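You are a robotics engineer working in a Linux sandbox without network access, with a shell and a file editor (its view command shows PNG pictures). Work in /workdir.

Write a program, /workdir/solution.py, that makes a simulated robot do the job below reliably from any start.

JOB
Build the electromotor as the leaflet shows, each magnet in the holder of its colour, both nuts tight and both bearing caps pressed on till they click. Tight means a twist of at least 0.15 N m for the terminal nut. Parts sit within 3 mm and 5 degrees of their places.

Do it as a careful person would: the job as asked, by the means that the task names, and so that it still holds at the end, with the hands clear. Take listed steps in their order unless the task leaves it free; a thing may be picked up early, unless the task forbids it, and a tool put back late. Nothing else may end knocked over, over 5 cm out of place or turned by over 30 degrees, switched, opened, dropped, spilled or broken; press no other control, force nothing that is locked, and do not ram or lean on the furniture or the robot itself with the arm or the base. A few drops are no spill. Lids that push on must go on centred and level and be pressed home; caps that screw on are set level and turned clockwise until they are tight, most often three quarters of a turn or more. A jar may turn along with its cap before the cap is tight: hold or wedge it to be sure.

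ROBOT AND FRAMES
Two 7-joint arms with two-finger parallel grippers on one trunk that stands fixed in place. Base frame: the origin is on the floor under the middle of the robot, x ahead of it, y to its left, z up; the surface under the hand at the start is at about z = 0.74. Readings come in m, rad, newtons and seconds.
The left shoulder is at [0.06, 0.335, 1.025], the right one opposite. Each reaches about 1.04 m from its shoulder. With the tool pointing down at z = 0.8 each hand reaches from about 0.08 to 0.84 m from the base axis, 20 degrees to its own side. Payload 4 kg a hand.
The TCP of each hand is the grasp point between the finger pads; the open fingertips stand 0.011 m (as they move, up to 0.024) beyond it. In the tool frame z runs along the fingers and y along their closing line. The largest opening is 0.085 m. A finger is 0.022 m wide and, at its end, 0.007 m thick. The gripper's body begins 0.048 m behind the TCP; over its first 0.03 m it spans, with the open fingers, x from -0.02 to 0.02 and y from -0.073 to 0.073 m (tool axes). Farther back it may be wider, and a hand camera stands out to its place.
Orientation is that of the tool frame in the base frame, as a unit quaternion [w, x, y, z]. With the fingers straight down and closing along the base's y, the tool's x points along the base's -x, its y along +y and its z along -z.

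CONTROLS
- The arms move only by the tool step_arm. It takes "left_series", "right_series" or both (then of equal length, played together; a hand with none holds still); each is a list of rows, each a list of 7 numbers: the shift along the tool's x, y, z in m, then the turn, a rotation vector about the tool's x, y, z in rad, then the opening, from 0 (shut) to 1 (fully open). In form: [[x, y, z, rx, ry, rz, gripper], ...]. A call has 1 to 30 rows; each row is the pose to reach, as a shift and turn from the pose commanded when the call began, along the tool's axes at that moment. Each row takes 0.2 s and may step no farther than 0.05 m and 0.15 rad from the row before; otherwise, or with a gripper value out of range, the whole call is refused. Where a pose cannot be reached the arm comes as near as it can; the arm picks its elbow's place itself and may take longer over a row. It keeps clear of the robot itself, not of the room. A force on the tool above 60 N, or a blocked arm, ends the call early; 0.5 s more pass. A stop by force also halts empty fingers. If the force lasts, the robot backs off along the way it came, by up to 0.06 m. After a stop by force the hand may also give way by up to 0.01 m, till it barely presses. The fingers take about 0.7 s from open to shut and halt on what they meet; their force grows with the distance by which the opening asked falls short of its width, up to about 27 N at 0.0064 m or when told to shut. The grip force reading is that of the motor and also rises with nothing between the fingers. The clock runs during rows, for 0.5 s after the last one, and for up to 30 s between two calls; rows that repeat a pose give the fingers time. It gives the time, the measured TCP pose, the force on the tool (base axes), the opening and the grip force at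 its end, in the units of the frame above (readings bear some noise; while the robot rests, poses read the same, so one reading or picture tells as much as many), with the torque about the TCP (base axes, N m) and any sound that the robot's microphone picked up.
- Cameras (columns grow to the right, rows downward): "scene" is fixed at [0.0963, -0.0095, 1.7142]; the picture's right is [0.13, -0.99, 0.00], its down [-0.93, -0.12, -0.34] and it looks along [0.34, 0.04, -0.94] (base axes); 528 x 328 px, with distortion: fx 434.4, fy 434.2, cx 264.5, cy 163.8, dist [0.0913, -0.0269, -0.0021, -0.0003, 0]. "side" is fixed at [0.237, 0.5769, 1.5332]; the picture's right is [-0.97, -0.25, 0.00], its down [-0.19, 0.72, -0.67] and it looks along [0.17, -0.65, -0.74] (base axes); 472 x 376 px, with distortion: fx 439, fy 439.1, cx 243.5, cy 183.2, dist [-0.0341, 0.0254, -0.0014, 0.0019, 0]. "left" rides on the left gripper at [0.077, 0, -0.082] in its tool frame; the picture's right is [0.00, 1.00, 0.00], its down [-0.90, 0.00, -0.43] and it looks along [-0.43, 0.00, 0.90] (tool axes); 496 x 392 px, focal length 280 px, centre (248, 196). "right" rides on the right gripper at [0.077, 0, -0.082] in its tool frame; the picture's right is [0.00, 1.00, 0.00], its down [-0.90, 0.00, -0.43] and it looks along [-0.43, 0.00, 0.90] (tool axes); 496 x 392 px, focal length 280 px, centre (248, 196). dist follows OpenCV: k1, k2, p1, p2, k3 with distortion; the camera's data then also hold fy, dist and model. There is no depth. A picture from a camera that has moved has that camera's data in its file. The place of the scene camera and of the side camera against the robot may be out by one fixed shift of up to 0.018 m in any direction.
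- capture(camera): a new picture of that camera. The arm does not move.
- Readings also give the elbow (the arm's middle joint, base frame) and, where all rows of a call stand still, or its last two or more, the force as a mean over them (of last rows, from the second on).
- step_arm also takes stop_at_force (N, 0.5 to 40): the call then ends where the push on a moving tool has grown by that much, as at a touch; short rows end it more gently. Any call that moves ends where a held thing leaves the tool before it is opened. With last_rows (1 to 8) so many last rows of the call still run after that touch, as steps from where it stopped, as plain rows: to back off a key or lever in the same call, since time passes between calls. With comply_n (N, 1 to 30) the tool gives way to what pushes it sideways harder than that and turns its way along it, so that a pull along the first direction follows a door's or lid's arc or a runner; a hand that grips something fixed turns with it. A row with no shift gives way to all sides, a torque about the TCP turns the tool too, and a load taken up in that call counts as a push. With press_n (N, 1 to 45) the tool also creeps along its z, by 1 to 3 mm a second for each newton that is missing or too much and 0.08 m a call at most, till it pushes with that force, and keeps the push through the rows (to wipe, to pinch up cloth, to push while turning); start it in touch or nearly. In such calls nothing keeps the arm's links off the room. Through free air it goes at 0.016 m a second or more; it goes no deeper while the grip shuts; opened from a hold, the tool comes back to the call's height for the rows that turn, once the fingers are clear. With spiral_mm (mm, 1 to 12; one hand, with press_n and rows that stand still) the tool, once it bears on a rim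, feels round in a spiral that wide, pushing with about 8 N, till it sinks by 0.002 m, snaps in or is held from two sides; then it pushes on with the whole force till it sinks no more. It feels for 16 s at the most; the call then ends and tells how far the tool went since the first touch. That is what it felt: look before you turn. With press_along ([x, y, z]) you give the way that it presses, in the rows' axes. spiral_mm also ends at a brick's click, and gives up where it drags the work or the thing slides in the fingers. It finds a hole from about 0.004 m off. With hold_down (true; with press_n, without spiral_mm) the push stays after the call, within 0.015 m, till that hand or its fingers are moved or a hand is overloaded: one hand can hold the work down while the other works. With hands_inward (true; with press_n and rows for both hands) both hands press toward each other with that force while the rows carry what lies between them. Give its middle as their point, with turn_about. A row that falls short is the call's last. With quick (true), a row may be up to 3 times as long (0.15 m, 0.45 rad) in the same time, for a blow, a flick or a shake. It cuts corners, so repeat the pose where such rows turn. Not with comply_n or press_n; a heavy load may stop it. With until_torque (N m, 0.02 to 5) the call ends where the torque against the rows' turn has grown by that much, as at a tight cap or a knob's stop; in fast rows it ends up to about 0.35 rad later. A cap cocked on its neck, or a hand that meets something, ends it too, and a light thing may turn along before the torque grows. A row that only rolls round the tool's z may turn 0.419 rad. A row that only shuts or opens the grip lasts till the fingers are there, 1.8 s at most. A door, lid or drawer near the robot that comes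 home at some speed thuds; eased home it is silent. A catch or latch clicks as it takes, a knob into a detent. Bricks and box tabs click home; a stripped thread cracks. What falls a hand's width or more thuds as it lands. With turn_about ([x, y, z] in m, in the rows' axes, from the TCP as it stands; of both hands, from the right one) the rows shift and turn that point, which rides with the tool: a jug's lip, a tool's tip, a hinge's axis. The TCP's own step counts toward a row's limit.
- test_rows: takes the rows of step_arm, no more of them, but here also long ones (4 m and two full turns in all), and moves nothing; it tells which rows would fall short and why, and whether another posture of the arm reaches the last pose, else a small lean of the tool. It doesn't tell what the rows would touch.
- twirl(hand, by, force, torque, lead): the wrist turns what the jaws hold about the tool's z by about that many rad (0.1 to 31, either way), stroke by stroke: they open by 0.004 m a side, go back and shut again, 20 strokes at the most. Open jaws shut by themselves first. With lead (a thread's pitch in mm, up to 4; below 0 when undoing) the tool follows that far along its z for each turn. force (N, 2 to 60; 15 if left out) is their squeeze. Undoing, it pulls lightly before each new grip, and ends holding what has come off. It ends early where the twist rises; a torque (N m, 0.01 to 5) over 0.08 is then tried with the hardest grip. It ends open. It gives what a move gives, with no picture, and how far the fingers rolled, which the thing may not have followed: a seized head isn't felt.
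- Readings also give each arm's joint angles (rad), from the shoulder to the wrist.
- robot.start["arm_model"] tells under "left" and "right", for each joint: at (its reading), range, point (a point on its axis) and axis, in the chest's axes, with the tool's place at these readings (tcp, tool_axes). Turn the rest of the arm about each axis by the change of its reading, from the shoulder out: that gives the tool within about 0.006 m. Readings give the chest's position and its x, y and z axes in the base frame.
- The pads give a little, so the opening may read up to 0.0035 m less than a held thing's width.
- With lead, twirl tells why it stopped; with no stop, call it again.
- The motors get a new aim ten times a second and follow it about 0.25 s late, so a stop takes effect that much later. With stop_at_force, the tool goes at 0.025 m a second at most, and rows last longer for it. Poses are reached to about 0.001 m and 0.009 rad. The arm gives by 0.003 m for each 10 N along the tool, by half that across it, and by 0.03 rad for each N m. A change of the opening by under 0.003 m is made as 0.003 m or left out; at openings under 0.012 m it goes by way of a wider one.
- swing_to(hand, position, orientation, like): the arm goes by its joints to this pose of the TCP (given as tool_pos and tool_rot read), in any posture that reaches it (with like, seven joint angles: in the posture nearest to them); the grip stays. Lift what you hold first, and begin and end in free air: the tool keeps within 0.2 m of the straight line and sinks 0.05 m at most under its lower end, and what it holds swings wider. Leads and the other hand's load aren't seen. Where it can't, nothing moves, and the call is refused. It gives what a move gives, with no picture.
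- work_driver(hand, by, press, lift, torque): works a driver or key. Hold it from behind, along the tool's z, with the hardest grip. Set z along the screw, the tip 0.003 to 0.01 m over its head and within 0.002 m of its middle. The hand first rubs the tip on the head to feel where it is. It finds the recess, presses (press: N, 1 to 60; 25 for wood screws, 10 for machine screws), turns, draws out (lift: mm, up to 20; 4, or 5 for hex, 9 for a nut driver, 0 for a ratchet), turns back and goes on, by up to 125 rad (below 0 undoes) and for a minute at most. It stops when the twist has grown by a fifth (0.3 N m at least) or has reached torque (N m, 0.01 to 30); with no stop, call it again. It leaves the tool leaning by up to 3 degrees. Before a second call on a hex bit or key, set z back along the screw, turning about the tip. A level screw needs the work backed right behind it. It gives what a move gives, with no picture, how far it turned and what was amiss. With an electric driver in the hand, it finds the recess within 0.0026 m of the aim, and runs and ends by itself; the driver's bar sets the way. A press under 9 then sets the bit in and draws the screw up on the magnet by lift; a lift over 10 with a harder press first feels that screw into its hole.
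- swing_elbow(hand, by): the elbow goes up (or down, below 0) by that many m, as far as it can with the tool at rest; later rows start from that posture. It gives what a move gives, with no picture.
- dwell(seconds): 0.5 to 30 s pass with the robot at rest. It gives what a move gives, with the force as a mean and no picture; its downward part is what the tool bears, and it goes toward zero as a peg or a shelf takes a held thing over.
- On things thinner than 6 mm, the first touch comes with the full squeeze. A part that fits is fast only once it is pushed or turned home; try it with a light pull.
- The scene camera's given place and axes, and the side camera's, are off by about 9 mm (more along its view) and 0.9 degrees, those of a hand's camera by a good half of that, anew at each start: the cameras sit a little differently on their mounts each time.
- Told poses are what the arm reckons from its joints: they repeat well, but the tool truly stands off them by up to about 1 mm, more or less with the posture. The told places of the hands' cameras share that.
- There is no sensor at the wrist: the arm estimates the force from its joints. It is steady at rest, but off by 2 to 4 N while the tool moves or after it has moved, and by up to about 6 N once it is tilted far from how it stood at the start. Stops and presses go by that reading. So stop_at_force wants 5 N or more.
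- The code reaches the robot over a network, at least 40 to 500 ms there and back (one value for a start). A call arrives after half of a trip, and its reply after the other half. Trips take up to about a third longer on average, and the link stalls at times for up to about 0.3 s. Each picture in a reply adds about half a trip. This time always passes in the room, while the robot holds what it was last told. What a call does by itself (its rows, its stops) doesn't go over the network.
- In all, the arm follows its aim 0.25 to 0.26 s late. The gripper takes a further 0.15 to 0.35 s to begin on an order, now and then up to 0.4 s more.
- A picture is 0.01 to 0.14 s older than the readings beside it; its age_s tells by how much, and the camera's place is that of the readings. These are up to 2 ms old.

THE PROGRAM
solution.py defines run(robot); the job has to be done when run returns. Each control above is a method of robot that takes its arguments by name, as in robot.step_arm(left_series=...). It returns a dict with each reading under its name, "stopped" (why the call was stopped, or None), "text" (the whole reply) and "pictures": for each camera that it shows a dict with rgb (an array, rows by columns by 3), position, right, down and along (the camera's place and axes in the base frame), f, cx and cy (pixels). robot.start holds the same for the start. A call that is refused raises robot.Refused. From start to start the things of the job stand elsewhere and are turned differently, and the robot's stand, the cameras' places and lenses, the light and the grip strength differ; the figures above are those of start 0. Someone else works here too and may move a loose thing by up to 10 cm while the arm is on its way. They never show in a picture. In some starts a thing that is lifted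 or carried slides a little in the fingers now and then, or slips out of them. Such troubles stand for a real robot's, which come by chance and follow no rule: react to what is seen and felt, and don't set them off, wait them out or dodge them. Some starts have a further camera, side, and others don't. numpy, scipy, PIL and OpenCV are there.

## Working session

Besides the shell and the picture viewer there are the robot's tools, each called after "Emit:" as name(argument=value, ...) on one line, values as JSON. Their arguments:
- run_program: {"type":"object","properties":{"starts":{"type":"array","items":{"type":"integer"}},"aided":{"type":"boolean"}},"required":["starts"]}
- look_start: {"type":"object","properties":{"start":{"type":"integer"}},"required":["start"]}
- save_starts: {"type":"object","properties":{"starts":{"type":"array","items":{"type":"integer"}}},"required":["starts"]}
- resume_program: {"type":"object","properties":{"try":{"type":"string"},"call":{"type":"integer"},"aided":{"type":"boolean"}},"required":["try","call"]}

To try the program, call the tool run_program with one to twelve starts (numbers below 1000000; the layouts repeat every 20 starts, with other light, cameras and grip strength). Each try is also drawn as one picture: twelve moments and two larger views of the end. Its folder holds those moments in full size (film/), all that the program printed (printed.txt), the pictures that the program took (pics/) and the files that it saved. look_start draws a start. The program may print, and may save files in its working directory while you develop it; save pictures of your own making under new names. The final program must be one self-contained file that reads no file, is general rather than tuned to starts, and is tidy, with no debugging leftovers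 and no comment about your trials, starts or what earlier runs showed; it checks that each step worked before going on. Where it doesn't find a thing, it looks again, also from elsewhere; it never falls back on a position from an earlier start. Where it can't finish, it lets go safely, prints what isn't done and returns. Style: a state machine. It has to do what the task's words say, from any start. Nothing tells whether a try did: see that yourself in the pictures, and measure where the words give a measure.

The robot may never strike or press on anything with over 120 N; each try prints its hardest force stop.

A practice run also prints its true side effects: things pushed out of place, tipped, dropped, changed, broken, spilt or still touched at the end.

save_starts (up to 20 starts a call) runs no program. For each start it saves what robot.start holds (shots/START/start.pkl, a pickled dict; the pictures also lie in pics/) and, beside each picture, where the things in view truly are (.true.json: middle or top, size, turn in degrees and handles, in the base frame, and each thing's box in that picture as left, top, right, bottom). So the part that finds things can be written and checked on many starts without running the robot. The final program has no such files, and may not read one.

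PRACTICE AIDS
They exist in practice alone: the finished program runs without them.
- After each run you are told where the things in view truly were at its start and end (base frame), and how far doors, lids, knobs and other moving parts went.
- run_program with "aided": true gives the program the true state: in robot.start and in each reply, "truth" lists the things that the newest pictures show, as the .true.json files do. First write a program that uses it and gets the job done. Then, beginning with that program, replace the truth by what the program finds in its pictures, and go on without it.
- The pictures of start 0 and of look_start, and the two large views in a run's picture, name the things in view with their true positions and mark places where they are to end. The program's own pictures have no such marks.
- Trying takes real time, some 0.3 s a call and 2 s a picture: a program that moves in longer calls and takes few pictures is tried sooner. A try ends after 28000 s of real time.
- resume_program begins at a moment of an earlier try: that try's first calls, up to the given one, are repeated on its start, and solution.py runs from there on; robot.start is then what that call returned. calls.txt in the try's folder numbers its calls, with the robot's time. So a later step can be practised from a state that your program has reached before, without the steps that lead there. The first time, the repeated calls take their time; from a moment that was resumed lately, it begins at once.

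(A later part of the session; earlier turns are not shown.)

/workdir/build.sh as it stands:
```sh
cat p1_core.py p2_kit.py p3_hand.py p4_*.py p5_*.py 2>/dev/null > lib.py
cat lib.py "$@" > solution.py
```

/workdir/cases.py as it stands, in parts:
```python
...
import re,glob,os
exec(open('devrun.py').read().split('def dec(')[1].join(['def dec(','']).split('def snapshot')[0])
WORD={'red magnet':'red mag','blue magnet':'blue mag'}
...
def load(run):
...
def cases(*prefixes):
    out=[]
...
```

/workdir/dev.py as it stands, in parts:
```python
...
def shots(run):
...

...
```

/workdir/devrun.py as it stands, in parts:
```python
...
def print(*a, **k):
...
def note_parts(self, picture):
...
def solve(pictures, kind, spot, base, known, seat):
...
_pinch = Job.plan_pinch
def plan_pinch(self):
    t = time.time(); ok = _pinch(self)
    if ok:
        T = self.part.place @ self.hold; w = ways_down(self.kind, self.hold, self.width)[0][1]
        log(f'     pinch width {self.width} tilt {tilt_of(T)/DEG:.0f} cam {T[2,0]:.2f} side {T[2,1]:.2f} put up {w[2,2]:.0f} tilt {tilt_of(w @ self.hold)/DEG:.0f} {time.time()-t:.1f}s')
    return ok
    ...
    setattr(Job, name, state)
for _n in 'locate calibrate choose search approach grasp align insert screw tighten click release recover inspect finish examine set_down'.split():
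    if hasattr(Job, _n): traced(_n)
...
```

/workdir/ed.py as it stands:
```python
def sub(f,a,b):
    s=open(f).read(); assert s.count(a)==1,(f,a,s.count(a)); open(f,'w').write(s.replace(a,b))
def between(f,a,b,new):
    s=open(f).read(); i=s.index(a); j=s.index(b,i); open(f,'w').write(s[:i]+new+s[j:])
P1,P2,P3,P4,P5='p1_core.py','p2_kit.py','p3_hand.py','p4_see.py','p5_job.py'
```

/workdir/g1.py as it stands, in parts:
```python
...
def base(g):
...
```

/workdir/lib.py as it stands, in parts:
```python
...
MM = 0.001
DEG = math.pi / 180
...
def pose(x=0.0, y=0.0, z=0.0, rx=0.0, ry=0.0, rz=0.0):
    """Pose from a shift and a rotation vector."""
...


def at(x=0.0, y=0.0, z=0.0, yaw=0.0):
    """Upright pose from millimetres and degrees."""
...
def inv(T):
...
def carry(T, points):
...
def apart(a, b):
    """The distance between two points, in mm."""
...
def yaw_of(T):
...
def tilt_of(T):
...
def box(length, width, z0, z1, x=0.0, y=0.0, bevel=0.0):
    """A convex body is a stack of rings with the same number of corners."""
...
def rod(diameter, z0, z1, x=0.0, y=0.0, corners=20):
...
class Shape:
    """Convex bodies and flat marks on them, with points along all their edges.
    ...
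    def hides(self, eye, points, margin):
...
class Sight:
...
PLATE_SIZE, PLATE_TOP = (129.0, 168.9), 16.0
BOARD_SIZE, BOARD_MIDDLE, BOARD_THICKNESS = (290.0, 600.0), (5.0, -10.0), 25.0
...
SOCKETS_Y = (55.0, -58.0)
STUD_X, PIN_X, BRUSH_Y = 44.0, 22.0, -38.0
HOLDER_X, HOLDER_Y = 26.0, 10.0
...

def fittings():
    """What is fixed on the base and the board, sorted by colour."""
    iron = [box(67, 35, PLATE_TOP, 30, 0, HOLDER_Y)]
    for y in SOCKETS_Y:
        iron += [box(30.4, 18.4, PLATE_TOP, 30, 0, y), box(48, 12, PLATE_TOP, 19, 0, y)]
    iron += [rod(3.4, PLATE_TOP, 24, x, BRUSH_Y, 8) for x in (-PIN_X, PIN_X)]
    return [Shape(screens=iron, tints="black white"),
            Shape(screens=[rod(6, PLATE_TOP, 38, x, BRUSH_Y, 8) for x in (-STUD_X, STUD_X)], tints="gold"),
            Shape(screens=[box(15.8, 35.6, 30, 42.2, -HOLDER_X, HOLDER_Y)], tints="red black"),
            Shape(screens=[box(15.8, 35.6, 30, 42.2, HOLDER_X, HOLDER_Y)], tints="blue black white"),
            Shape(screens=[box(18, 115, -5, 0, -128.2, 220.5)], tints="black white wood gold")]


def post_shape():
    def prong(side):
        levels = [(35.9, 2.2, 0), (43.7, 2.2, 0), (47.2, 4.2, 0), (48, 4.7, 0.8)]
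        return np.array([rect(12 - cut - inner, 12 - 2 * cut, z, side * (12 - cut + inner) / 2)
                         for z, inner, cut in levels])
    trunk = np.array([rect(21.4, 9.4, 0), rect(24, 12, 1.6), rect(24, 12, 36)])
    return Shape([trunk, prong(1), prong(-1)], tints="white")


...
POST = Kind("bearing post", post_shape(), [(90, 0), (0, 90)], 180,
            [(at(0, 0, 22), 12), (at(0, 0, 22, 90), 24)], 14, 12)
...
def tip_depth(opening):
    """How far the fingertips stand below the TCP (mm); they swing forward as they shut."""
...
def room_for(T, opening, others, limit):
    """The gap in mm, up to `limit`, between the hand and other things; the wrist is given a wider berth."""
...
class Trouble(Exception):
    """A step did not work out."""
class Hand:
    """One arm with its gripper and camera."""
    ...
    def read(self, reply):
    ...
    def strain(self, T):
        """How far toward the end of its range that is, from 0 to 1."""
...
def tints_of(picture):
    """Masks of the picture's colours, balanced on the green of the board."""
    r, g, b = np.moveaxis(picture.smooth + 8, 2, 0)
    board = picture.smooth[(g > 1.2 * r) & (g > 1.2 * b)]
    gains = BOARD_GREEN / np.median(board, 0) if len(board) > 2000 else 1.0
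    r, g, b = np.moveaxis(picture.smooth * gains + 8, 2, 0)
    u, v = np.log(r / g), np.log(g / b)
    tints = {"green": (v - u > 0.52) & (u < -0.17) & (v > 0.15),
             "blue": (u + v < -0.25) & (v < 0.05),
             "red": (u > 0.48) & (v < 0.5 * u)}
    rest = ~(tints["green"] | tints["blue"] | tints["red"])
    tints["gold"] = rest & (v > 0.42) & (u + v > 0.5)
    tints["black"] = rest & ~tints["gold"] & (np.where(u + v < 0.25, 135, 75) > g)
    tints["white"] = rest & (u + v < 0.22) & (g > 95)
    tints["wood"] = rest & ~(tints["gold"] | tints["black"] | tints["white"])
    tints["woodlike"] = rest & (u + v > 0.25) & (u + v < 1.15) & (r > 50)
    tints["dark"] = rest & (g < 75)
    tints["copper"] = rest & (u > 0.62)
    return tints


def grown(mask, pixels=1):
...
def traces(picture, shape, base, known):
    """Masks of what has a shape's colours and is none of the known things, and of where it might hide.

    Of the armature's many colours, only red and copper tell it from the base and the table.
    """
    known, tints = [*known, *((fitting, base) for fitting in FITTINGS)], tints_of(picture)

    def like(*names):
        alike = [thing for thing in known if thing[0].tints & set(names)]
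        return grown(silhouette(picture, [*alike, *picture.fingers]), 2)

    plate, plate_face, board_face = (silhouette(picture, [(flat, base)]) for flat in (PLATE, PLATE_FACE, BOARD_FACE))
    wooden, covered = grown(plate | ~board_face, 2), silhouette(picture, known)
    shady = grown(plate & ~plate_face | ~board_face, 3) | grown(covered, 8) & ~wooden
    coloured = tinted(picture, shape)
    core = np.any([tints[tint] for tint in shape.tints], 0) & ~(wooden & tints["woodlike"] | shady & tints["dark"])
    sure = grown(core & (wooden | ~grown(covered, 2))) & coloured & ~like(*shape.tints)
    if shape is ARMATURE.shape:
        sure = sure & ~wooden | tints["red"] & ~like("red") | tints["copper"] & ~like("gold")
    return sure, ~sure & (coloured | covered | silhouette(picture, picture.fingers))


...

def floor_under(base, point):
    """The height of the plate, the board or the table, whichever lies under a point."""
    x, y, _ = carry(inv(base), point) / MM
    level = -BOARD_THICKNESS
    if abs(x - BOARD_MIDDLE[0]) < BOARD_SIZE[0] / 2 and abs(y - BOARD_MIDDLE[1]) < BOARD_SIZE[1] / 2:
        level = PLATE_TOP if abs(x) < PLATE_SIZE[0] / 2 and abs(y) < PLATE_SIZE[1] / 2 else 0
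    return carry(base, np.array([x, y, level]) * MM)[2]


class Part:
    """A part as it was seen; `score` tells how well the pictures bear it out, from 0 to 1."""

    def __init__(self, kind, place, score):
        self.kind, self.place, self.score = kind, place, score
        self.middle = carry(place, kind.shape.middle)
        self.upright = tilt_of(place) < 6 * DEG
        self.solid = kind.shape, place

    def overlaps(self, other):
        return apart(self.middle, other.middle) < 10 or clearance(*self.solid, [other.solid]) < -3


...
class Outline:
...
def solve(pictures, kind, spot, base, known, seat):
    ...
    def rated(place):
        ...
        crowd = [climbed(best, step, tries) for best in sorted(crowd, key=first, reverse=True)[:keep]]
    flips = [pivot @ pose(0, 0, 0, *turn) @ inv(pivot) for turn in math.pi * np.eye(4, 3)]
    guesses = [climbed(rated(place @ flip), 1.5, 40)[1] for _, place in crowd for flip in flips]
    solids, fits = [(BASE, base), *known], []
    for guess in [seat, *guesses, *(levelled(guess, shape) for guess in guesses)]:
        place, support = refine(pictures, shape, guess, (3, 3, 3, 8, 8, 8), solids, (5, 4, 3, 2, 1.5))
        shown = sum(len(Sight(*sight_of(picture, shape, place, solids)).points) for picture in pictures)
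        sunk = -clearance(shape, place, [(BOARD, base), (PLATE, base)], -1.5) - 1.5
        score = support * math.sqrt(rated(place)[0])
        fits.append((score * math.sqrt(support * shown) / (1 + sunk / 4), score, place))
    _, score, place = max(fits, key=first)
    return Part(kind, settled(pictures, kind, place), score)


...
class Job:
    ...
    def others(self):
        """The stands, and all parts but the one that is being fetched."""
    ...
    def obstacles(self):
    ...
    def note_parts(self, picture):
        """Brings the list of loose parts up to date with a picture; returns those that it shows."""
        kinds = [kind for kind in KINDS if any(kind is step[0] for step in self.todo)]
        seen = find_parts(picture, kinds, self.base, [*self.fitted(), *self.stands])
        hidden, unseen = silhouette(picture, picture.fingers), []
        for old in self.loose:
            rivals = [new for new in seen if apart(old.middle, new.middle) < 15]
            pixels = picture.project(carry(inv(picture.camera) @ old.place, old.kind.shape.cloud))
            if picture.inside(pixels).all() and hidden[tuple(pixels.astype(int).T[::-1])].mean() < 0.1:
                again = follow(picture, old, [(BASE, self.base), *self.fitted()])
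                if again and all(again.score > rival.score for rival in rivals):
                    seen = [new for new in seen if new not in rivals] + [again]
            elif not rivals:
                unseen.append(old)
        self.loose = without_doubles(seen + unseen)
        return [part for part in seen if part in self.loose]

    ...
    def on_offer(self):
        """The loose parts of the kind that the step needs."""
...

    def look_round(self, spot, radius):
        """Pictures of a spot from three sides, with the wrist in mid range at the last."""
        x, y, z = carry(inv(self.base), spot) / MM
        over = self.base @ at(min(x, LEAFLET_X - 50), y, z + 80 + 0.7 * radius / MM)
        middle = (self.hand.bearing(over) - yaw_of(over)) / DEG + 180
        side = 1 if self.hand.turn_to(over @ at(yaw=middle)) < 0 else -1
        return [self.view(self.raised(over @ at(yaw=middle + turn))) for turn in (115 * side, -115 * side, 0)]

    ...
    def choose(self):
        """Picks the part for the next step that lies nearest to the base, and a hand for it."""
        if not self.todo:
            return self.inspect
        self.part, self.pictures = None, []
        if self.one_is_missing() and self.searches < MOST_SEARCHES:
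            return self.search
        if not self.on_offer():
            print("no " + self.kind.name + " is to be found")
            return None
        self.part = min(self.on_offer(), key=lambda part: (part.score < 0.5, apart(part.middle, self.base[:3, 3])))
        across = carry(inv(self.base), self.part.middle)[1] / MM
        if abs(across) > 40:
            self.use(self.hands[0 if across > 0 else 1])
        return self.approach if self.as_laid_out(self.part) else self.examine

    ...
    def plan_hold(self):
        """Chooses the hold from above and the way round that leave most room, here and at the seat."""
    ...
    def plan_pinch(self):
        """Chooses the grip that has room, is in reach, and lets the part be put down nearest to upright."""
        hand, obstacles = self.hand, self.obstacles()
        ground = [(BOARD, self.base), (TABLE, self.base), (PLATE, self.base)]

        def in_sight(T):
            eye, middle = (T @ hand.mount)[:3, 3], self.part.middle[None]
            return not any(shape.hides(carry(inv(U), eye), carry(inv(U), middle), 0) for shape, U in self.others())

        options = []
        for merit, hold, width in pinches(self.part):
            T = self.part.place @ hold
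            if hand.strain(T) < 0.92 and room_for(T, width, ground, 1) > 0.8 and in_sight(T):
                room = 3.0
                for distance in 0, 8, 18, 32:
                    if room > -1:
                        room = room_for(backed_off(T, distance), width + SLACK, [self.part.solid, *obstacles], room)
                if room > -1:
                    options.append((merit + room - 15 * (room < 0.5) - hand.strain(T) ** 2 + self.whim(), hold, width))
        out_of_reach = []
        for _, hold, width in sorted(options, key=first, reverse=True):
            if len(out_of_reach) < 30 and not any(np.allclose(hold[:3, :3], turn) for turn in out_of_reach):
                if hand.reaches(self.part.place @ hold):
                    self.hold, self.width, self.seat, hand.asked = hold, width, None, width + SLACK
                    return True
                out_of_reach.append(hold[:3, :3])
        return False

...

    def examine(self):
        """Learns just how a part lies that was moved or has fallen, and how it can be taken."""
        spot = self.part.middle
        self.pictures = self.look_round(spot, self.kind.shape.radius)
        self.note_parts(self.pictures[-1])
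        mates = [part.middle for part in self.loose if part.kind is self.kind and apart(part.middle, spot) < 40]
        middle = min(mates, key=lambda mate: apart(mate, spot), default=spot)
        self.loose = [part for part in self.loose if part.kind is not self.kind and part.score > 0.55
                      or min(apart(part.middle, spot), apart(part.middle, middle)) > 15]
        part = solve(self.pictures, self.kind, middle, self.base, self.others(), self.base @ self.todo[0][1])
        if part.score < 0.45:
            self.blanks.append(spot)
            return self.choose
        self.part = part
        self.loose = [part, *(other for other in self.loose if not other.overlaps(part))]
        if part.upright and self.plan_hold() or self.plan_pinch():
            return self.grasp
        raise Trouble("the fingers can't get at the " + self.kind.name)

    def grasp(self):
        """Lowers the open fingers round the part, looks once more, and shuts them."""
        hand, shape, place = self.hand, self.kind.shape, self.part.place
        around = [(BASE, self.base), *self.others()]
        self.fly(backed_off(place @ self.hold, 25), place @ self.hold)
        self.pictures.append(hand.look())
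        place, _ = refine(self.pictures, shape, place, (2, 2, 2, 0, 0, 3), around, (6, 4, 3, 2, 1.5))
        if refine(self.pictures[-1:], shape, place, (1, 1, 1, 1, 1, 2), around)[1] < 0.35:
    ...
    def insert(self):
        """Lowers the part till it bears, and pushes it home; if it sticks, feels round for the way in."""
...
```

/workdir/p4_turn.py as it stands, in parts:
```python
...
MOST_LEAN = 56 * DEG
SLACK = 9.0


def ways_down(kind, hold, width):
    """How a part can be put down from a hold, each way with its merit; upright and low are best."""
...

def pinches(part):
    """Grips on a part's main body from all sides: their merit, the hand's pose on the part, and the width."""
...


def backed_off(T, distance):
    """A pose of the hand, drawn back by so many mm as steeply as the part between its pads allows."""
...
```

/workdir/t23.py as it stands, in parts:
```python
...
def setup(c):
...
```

```bash
cd /workdir && cat > /tmp/e.py <<'EOF'
import sys; sys.path.insert(0,'/workdir')
from ed import *
sub(P5,"""            elif not rivals:
                unseen.append(old)""","""            elif not any(rival.kind is old.kind for rival in rivals):
                unseen.append(old)""")
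sub(P5,'''        """Picks the part for the next step that lies nearest to the base, and a hand for it."""''',
'''        """Picks a part for the next step, first of all one that has fallen on the base, and a hand for it."""''')
sub(P5,"""        self.part = min(self.on_offer(), key=lambda part: (part.score < 0.5, apart(part.middle, self.base[:3, 3])))
""","""        self.part = min(self.on_offer(), key=lambda part: (not over_plate(self.base, part.middle), part.score < 0.5,
                                                           apart(part.middle, self.base[:3, 3])))
""")
between(P4,"def floor_under(","class Part:",'''def over_plate(base, point):
    return (abs(carry(inv(base), point)[:2] / MM) < np.divide(PLATE_SIZE, 2)).all()


def floor_under(base, point):
    """The height of the plate, the board or the table, whichever lies under a point."""
    x, y, _ = carry(inv(base), point) / MM
    over_board = abs(x - BOARD_MIDDLE[0]) < BOARD_SIZE[0] / 2 and abs(y - BOARD_MIDDLE[1]) < BOARD_SIZE[1] / 2
    level = PLATE_TOP if over_plate(base, point) else 0 if over_board else -BOARD_THICKNESS
    return carry(base, np.array([x, y, level]) * MM)[2]


''')
# ivory
sub(P4,"""    tints["copper"] = rest & (u > 0.62)
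""","""    tints["copper"] = rest & (u > 0.62)
    tints["ivory"] = tints["white"] & (u + v + g / 1000 > 0.21)
""")
sub(P4,'''    Of the armature's many colours, only red and copper tell it from the base and the table.
''','''    Of the armature's many colours, only red and copper tell it from the base and the table. A post
    is a little warmer and brighter than the iron yoke.
''')
sub(P4,"""    return sure, ~sure & (coloured""","""    if shape is POST.shape:
        sure |= grown(~grown(~tints["ivory"])) & like("iron") & ~like("ivory")
    return sure, ~sure & (coloured""")
sub(P2,'''prong(-1)], tints="white")''','''prong(-1)], tints="white ivory")''')
between(P2,"def fittings():","def post_shape",'''def fittings():
    """What is fixed on the base and the board, sorted by colour."""
    def holder(side):
        return box(15.8, 35.6, 30, 42.2, side * HOLDER_X, HOLDER_Y)

    sockets = [body for y in SOCKETS_Y for body in (box(30.4, 18.4, PLATE_TOP, 30, 0, y), box(48, 12, PLATE_TOP, 19, 0, y))]
    pins, studs = ([rod(width, PLATE_TOP, top, side * x, BRUSH_Y, 8) for side in (1, -1)]
                   for width, top, x in ((3.4, 24, PIN_X), (6, 38, STUD_X)))
    return [Shape(screens=sockets + pins, tints="black white"),
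            Shape(screens=studs, tints="gold"),
            Shape(screens=[box(67, 35, PLATE_TOP, 30, 0, HOLDER_Y)], tints="black white iron"),
            Shape(screens=[holder(-1)], tints="red black"),
            Shape(screens=[holder(1)], tints="blue black white iron"),
            Shape(screens=[box(18, 115, -5, 0, -128.2, 220.5)], tints="black white wood gold")]


''')
# pinches with a least bite
between('p4_turn.py',"def pinches(part):","def backed_off",'''def pinches(part, least_bite):
    """Grips on a part's main body from all sides: their merit, the hand's pose on the part, and the width."""
    kind, body = part.kind, part.kind.shape.corners[0]
    middle = (body.min(0) + body.max(0)) / 2
    frames = [*(at(yaw=yaw) for yaw in range(0, 360, min(kind.twin, 90))), pose(rx=math.pi / 2), pose(rx=-math.pi / 2)]
    for frame, lean, aside in itertools.product(frames, range(0, 360, 10), (-10, 0, 10)):
        turned = pose(*middle) @ frame @ pose(ry=lean * DEG) @ at(aside)
        tilt = tilt_of(part.place @ turned)
        if tilt > MOST_LEAN:
            continue
        half = carry(inv(turned), body)[:, 1].max() / MM
        x, y, z = carry(inv(turned), kind.shape.cloud).T / MM
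        top = min(z[(abs(x) < 9) & (abs(y - face) < 1.2)].max(initial=-99) for face in (half, -half))
        for bite in np.arange(least_bite, min(top + 9, 30), 3):
            span = y[(abs(x) < 11) & (z > top - bite) & (z < top - bite + 38)]
            if np.ptp(span) < 2 * half + 5:
                width = round(np.ptp(span), 1)
                hold = turned @ at(0, (span.max() + span.min()) / 2, top - bite + tip_depth(width))
                for merit, _ in ways_down(kind, hold, width)[:1]:
                    yield merit + min(bite, 14) / 3 - 2 * (tilt / MOST_LEAN) ** 4 - abs(aside) / 10, hold, width


''')
sub(P5,"def plan_pinch(self):","def plan_pinch(self, slack, least_bite):")
sub(P5,"in pinches(self.part):","in pinches(self.part, least_bite):")
sub(P5,"room_for(backed_off(T, distance), width + SLACK,","room_for(backed_off(T, distance), width + slack,")
sub(P5,"hold, width, None, width + SLACK","hold, width, None, width + slack")
sub(P5,'''    def look_round(self, spot, radius):
        """Pictures of a spot from three sides, with the wrist in mid range at the last."""''','''    def look_round(self, spot, radius, turned=0):
        """Pictures of a spot from three sides, with the wrist near mid range at the last."""''')
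sub(P5,"- yaw_of(over)) / DEG + 180\n        side","- yaw_of(over)) / DEG + 180 + turned\n        side")
between(P5,"    def examine(self):","    def grasp(self):",'''    def study(self, spot, turned):
        """The part that is being fetched, as pictures from round a spot show it."""
        self.pictures = self.look_round(spot, self.kind.shape.radius, turned)
        self.note_parts(self.pictures[-1])
        mates = [part.middle for part in self.loose if part.kind is self.kind and apart(part.middle, spot) < 40]
        middle = min(mates, key=lambda mate: apart(mate, spot), default=spot)
        self.loose = [part for part in self.loose if part.kind is not self.kind and part.score > 0.55
                      or min(apart(part.middle, spot), apart(part.middle, middle)) > 15]
        return solve(self.pictures, self.kind, middle, self.base, self.others(), self.base @ self.todo[0][1])

    def examine(self):
        """Learns just how a part lies that was moved or has fallen; a doubtful find has to show twice."""
        part = self.part
        for turned in 0, 35, -35:
            spot, part = part.middle, self.study(part.middle, turned)
            if part.score > (0.35 if turned and apart(part.middle, spot) < 3 else 0.55):
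                self.part = part
                self.loose = [part, *(other for other in self.loose if not other.overlaps(part))]
                return self.plan
            if part.score < 0.25:
                break
        self.blanks.append(self.part.middle)
        return self.choose

    def plan(self):
        """Finds a way to take that part: as usual if it stands upright, else by a roomy or a tight pinch."""
        if self.part.upright and self.plan_hold() or self.plan_pinch(SLACK, 5) or self.plan_pinch(4, 2.8):
            return self.grasp
        raise Trouble("the fingers can't get at the " + self.kind.name)

''')
sub(P4,"""        score = support * math.sqrt(rated(place)[0])
""","""        score = support * math.sqrt(rated(place)[0]) * (sunk < 3)
""")
sub('devrun.py',"def plan_pinch(self):\n    t = time.time(); ok = _pinch(self)","def plan_pinch(self, *a):\n    t = time.time(); ok = _pinch(self, *a)")
sub('devrun.py',"pinch width {self.width}","pinch {a} width {self.width}")
sub('devrun.py',"examine set_down'","examine plan set_down'")
EOF
python3 /tmp/e.py && sh build.sh && RUNS="027" python3 t23.py 10 11 13 14 15 17 18 19 20 24 26 41 64 65 66 69; cat t22.py
```

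```text
10 ring cap s0.62 err 1.7 tilt 90/90 2.9s 
11 ring cap s0.44 err 3.1 tilt 90/90 3.3s 
13 ring cap s0.56 err 2.0 tilt 90/90 3.3s 
14 ring cap s0.44 err 3.1 tilt 90/90 3.2s 
15 ring cap s0.19 err 91.5 tilt 85/90 3.2s BAD
17 ring cap s0.65 err 1.5 tilt 90/90 3.3s 
18 ring cap s0.49 err 3.1 tilt 92/90 3.3s 
19 ring cap s0.66 err 1.5 tilt 90/90 3.2s 
20 ring cap s0.39 err 10.8 tilt 109/90 3.3s BAD
24 armature s0.42 err 19.6 tilt 71/91 6.0s BAD
26 ring cap s0.96 err 0.5 tilt 0/0 3.2s 
41 d magnet s0.53 err 1.8 tilt 11/12 3.2s 
64 ing post s0.88 err 0.8 tilt 36/35 3.8s 
65 ing post s0.85 err 0.6 tilt 36/35 3.9s 
66 ing post s0.19 err 314.1 tilt 77/35 3.8s BAD
69 ing post s0.31 err 287.3 tilt 47/35 3.6s BAD
7 bad of 16
from t18 import *
import time,os
exec(open('t20.py').read().split('for n in sel')[0].split('import time')[1])
C=pickle.load(open('/tmp/solved.pkl','rb')) if os.path.exists('/tmp/solved.pkl') else {}
class R(FakeRobot):
    def test_rows(s,**k): return {'text':''}
for n in sel:
    d=D[n]; k=d['kind']
    if n not in C:
        p=solve(d['pics'],k,d['c'],d['base'],known_of(d)); C[n]=p.place,p.score
    job=Job(R(dict(d['pics'][0].reply,pictures={}))); job.base=d['base']; job.hand=job.hands[d['pics'][0].side=='right']
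    job.todo=[s for s in STEPS if s[0] is k]; job.stands=known_of(d); job.part=Part(k,*C[n]); job.loose=[job.part]
    t=time.time()
    if job.part.upright and job.plan_hold(): print(n,k.name[-6:],'direct'); continue
    if job.plan_pinch():
        T=job.part.place@job.hold; w=ways_down(k,job.hold,job.width)[0][1]; t1=time.time()-t
        job.held=inv(job.hold); job.loose=[]; pl=job.free_place()
        print(n,k.name[-6:],f't{tilt_of(job.part.place)/DEG:.0f} w{job.width} lean {tilt_of(T)/DEG:.0f} cam {T[2,0]:.1f} side {T[2,1]:.1f} room {room_for(T,job.width+9,job.obstacles(),5):.1f} up {w[2,2]:.0f} lean {tilt_of(w@job.hold)/DEG:.0f} {t1:.0f}s {time.time()-t-t1:.0f}s')
    else: print(n,k.name,'NONE')
pickle.dump(C,open('/tmp/solved.pkl','wb'))
```

```bash
cd /workdir && RUNS="027" python3 t26.py | cut -c1-200 | tail -22; sed -i 's/if job.plan_pinch():/if job.plan_pinch(SLACK,5) or job.plan_pinch(4,2.8):/' t22.py && python3 t22.py 2>&1 | grep -v direct | tail -50
```

```text
0 g post [-79, 235, 24] 103,-213:0.9 90,-178:0.5
3 g post [-78, 118, 13] *1.0 -131,-123:0.4
9 mature [89, -208, 23] *1.0 89,-137:0.7
15 ng cap [22, -17, 32] *1.0|3,69:0.6|*1.0|
16 ng cap [1, -58, 69] |3,69:0.7||
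17 ng cap [22, -17, 32] *1.0 *0.3||75,77:0.2 *1.0 *0.2|*1.0
18 ng cap [22, -17, 32] *1.0 *0.2|2,69:0.7|*1.0|
19 ng cap [22, -17, 32] *1.0 *0.2|5,-72:0.5|*1.0|*1.0
20 ng cap [22, -17, 32] *1.0|2,70:0.6|*1.0|
24 mature [8, -15, 71] *1.0 -5,65:1.0||*1.0 1,30:0.3 -13,89:1.0 -15,-55:0.2
25 mature [8, -15, 71] *1.0 -3,54:0.7 -13,-100:0.3||*1.0 -7,49:0.8 -18,-106:0.4|17,53:1.0
38 holder [-1, -123, 26] *1.0 -194,-186:0.4
39 ng cap [-14, 177, 6] 0,67:0.5 *1.0
40 ng cap [-2, 125, 7] *1.0 -41,12:0.3
41 magnet [-27, 6, 56] *1.0|-6,61:0.4|*1.0
50 ng cap [-9, 175, 7] 3,67:0.5 *1.0
56 magnet [71, 238, 21] 
63 g post [-79, 235, 24] 4,19:1.0 *1.0|*1.0 -128,-4:0.6|2,15:1.0 *1.0|*1.0
66 g post [6, 19, 46] *1.0||*1.0 -184,179:0.5|
67 g post [0, -58, 40] 8,9:1.0||2,15:1.0|
68 g post [0, -58, 40] 0,27:1.0|-129,-44:0.9|2,28:1.0|
69 g post [6, 19, 46] ||*1.0|142,218:0.3
0 g post t90 w24.0 lean 40 cam -0.6 side -0.0 room 5.0 up 1 lean 50 3s 1s
1 g post t90 w12.0 lean 40 cam 0.6 side 0.0 room 3.4 up 1 lean 50 4s 1s
3 holder t118 w12.0 lean 41 cam 0.5 side -0.5 room -0.3 up 0 lean 10 3s 1s
4 al nut t180 w23.4 lean 40 cam 0.6 side 0.0 room 1.5 up 0 lean 50 9s 1s
6 mature t23 w37.8 lean 13 cam -0.2 side 0.0 room 5.0 up 1 lean 10 6s 1s
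7 ng cap t0 w17.0 lean 40 cam 0.6 side -0.0 room 2.8 up 1 lean 40 4s 1s
8 ng cap t180 w17.0 lean 40 cam -0.6 side 0.0 room 5.0 up 0 lean 50 4s 1s
9 magnet t48 w30.0 lean 18 cam 0.3 side 0.0 room 3.6 up 1 lean 30 7s 1s
11 g post t90 w12.0 lean 40 cam -0.6 side -0.0 room 3.0 up 1 lean 50 7s 1s
12 g post t67 w24.0 lean 37 cam 0.6 side -0.0 room 5.0 up 1 lean 30 3s 1s
13 holder t42 w15.8 lean 8 cam -0.1 side 0.0 room 3.6 up 1 lean 50 9s 1s
15 al nut t180 w23.3 lean 40 cam 0.6 side 0.0 room 5.0 up 0 lean 50 6s 1s
16 al nut t180 w23.3 lean 20 cam 0.3 side -0.0 room 0.8 up -1 lean 20 5s 1s
18 ng cap t90 w29.2 lean 50 cam -0.8 side -0.0 room 4.6 up 1 lean 40 5s 1s
19 magnet t90 w30.0 lean 40 cam 0.6 side 0.0 room 2.7 up 1 lean 50 3s 1s
20 magnet t90 w30.0 lean 40 cam -0.6 side 0.0 room 2.5 up 1 lean 50 4s 1s
21 g post t90 w24.0 lean 20 cam -0.3 side 0.0 room 2.3 up 0 lean 20 2s 1s
22 g post t90 w24.0 lean 40 cam -0.6 side 0.0 room 5.0 up 1 lean 50 2s 1s
23 holder t90 w45.3 lean 0 cam 0.0 side -0.0 room 5.0 up 0 lean 0 6s 1s
24 holder t90 w45.3 lean 50 cam -0.8 side -0.0 room 5.0 up 1 lean 40 7s 1s
25 al nut t90 w14.1 lean 0 cam 0.0 side 0.0 room 4.8 up 0 lean 0 3s 1s
27 mature t0 w37.8 lean 30 cam -0.5 side 0.0 room 2.8 up 1 lean 30 3s 1s
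29 ng cap t161 w17.0 lean 21 cam 0.4 side -0.0 room 1.2 up 0 lean 50 4s 0s
30 magnet t90 w10.0 lean 40 cam -0.6 side 0.0 room 5.0 up 1 lean 50 7s 0s
31 magnet t94 w10.0 lean 46 cam 0.2 side 0.7 room 2.9 up 0 lean 20 5s 0s
32 g post t90 w24.0 lean 40 cam -0.6 side -0.0 room 5.0 up 1 lean 50 2s 1s
33 holder t90 w12.0 lean 0 cam 0.0 side 0.0 room 5.0 up 0 lean 0 5s 1s
34 holder t133 w15.8 lean 25 cam -0.3 side 0.3 room 4.2 up 0 lean 30 9s 1s
35 al nut t180 w23.3 lean 40 cam 0.6 side 0.0 room 5.0 up 0 lean 50 7s 1s
36 al nut t180 w23.3 lean 0 cam 0.0 side -0.0 room 2.1 up -1 lean 0 8s 1s
37 mature t6 w37.8 lean 14 cam -0.2 side 0.0 room 3.1 up 1 lean 20 3s 1s
40 magnet t90 w30.0 lean 40 cam -0.6 side -0.0 room 5.0 up 1 lean 50 4s 1s
41 magnet t91 w40.0 lean 18 cam 0.3 side 0.0 room 3.3 up 0 lean 10 7s 0s
```

```bash
cd /workdir && cat > t29.py <<'EOF'
# planner on examine cases
from cases import *
import time
from t23 import setup
C=cases(*os.environ.get('RUNS','027').split())
class R(FakeRobot):
    def test_rows(s,**k): return {'text':''}
E=pickle.load(open('runs/027_start12/shots.pkl','rb'))
for n in map(int,sys.argv[1:]):
    c=C[n]; j,ctr,P=setup(c); k=j.kind
    part=solve(P,k,j.part.middle,j.base,j.others(),j.base@j.todo[0][1])
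    j.loose=[p for p in j.loose if p is not j.part]+[part]; j.part=part; j.chance=np.random.default_rng(0)
    j.hand=Hand(R(dict(E[94]['reply'],pictures={})),'left',[]); j.hand.mount=E[94]['mount']
    for a in (9,5),(4,2.8):
        t=time.time(); ok=j.plan_pinch(*a)
        if ok:
            T=part.place@j.hold; w=ways_down(k,j.hold,j.width)[0][1]
            print(n,a,f's{part.score:.2f} w{j.width} lean {tilt_of(T)/DEG:.0f} room {room_for(T,j.width+a[0],j.obstacles(),5):.1f} up {w[2,2]:.0f} {time.time()-t:.0f}s'); break
        print(n,a,'none',f'{time.time()-t:.0f}s')
EOF
python3 t29.py 10 11 13 17 19 64
```

```text
10 (9, 5) none 7s
10 (4, 2.8) none 9s
11 (9, 5) none 7s
11 (4, 2.8) none 8s
13 (9, 5) none 8s
13 (4, 2.8) none 9s
17 (9, 5) none 8s
17 (4, 2.8) s0.65 w12.0 lean 10 room -0.9 up 0 10s
19 (9, 5) none 8s
19 (4, 2.8) none 9s
64 (9, 5) s0.88 w12.0 lean 16 room 5.0 up 1 14s
```

```bash
cd /workdir && cat > t30.py <<'EOF'
exec(open('t29.py').read().split('    for a in (9,5)')[0]+'''
    obs=j.obstacles(); out=[]
    for merit,hold,width in pinches(part,2.8):
        T=part.place@hold
        r=room_for(T,width+4,obs,3)
        if r>-2:
            eye=(T@j.hand.mount)[:3,3]
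            hid=any(s.hides(carry(inv(U),eye),carry(inv(U),part.middle[None]),0) for s,U in j.others())
            out.append((round(r,1),width,round(tilt_of(T)/DEG),round(yaw_of(T)/DEG),round(j.hand.strain(T),2),hid,[round(room_for(backed_off(T,d),width+4,[part.solid,*obs],3),1) for d in (0,8,18,32)]))
    for o in sorted(out,reverse=True)[:6]: print(n,*o[:6],np.array(o[6]))
''')
EOF
python3 t30.py 10 13 19
```

```text
10 -2.0 12.0 10 23 0.7 False [-2.  -1.7 -0.2  3. ]
10 -2.0 12.0 10 -157 0.32 False [-2.  -1.7 -0.2  3. ]
13 -1.5 12.0 10 19 0.73 False [-1.5 -0.2  2.1  3. ]
13 -1.5 12.0 10 -161 0.3 False [-1.5 -0.2  2.1  3. ]
19 -0.9 12.0 10 24 0.7 False [-0.9 -1.1  1.2  3. ]
19 -0.9 12.0 10 -156 0.33 False [-0.9 -1.1  1.2  3. ]
19 -1.9 12.0 20 24 0.7 False [-1.9  1.4  3.   3. ]
19 -1.9 12.0 20 -156 0.33 False [-1.9  1.4  3.   3. ]
```

```bash
cd /workdir && cp lib.py /tmp/lib.keep && sed -i 's/range(0, 360, 10), (-10, 0, 10))/range(0, 360, 10), range(-15,16,3))/' lib.py && python3 t30.py 10 13 19; cp /tmp/lib.keep lib.py
```

```text
10 -0.9 12.0 0 23 0.7 False [-0.9 -1.   1.5  3. ]
10 -0.9 12.0 0 -157 0.33 False [-0.9 -1.   1.5  3. ]
10 -2.0 12.0 10 23 0.7 False [-2.  -1.7 -0.6  3. ]
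10 -2.0 12.0 10 -157 0.33 False [-2.  -1.7 -0.6  3. ]
13 0.1 12.0 0 19 0.73 False [0.1 1.5 3.  3. ]
13 0.1 12.0 0 -161 0.3 False [0.1 1.5 3.  3. ]
13 -1.1 12.0 0 19 0.73 False [-1.1 -0.8  1.3  3. ]
13 -1.1 12.0 0 -161 0.3 False [-1.1 -0.8  1.3  3. ]
13 -1.3 12.0 10 19 0.72 False [-1.3 -1.   1.3  3. ]
13 -1.3 12.0 10 -161 0.3 False [-1.3 -1.   1.3  3. ]
19 0.1 12.0 0 24 0.7 False [0.1 0.4 3.  3. ]
19 0.1 12.0 0 -156 0.33 False [0.1 0.4 3.  3. ]
19 -0.9 12.0 10 24 0.7 False [-0.9  0.5  2.9  3. ]
19 -0.9 12.0 10 -156 0.33 False [-0.9  0.5  2.9  3. ]
19 -1.4 12.0 10 24 0.7 False [-1.4 -1.4  0.7  3. ]
19 -1.4 12.0 10 -156 0.33 False [-1.4 -1.4  0.7  3. ]
```

```bash
cd /workdir && cat > /tmp/e.py <<'EOF'
import sys; sys.path.insert(0,'/workdir')
from ed import *
T='p4_turn.py'
sub(T,"def pinches(part, least_bite):","def pinches(part, least_bite, asides):")
sub(T,"range(0, 360, 10), (-10, 0, 10))","range(0, 360, 10), asides)")
sub(T,"SLACK = 9.0\n","""SLACK = 9.0
# In mm: how much wider than the part the fingers open, how far they must overlap it, and their shifts along it.
ROOMY, TIGHT = (SLACK, 5, (-10, 0, 10)), (4, 2.8, range(-15, 16, 3))
""")
sub(P5,"def plan_pinch(self, slack, least_bite):","def plan_pinch(self, slack, least_bite, asides):")
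sub(P5,"in pinches(self.part, least_bite):","in pinches(self.part, least_bite, asides):")
sub(P5,"self.plan_pinch(SLACK, 5) or self.plan_pinch(4, 2.8)","self.plan_pinch(*ROOMY) or self.plan_pinch(*TIGHT)")
sub('devrun.py',"pinch {a} width","pinch {a[0]} width")
sub('t29.py',"(9,5),(4,2.8)","ROOMY,TIGHT")
sub('t22.py',"job.plan_pinch(SLACK,5) or job.plan_pinch(4,2.8)","job.plan_pinch(*ROOMY) or job.plan_pinch(*TIGHT)")
EOF
python3 /tmp/e.py && sh build.sh && python3 t29.py 10 13 && RUNS="025 026" python3 t23.py | tail -12; cat an2.py
```

```text
10 (9.0, 5, (-10, 0, 10)) none 8s
10 (4, 2.8, range(-15, 16, 3)) s0.62 w12.0 lean 0 room -0.9 up 0 30s
13 (9.0, 5, (-10, 0, 10)) none 8s
13 (4, 2.8, range(-15, 16, 3)) s0.56 w12.0 lean 0 room 0.1 up 0 30s
0 bad of 77
# summary of recoveries
import sys,glob,re
AB=dict(search='S',examine='E',grasp='G',set_down='D',approach='A',align='L',insert='I',screw='w',tighten='T',click='C',release='R',recover='!',choose='')
for run in sorted(sum([glob.glob('runs/'+a+'*') for a in sys.argv[1:]],[])):
    print(run[5:]); cur=None; out=[]; step=[]; kind=''; first=None
    def flush():
        s=''.join(step)
        if any(c in s for c in ('!','S','E','D')) : print('  ',kind,'@%s'%first,s[:330])
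    for l in open(run+'/log.txt'):
        m=re.match(r'(\w+) call (\d+) t=\S+ (.*?) ?(left|right) ',l)
        if m:
            if m[1]=='choose' and step and step[-1]=='R': flush(); step=[]; first=None
            if first is None: first=m[2]; kind=m[3]
            if AB.get(m[1]): step.append(AB[m[1]])
        elif l.startswith('DROP'): step.append('<'+' '.join(l.split()[2:]).replace('. ',' ').replace('[ ','[').split(' ',1)[-1 if l.split()[1]!='armature' else 0]+'>') if 0 else step.append('<'+re.search(r'(lift|transit|seat)',l)[1]+'>')
        elif l.startswith('trouble') and 'injected' not in l: step.append('('+l[9:].strip()[:48]+')')
        elif 'solved' in l: step.append('{'+re.sub(r'[\. ]+',' ',l.split('solved')[1].split('from')[0]).strip().replace('[ ','[').replace(' ]',']')+' '+l.split('tilt')[1].strip()+'}')
        elif l.startswith('     pinch'): step.append('p'+re.search(r'put up (-?\d)',l)[1])
        elif l.startswith(('not done','no ','Traceback')): step.append(' ##'+l.strip()[:30]) if '##' not in ''.join(step) else 0
    flush()
```

```bash
cd /workdir && sed -i "s/AB=dict(search='S',/AB=dict(plan='',search='S',/" an2.py && sh build.sh devrun.py x4.py
```

```text
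(no output)
```

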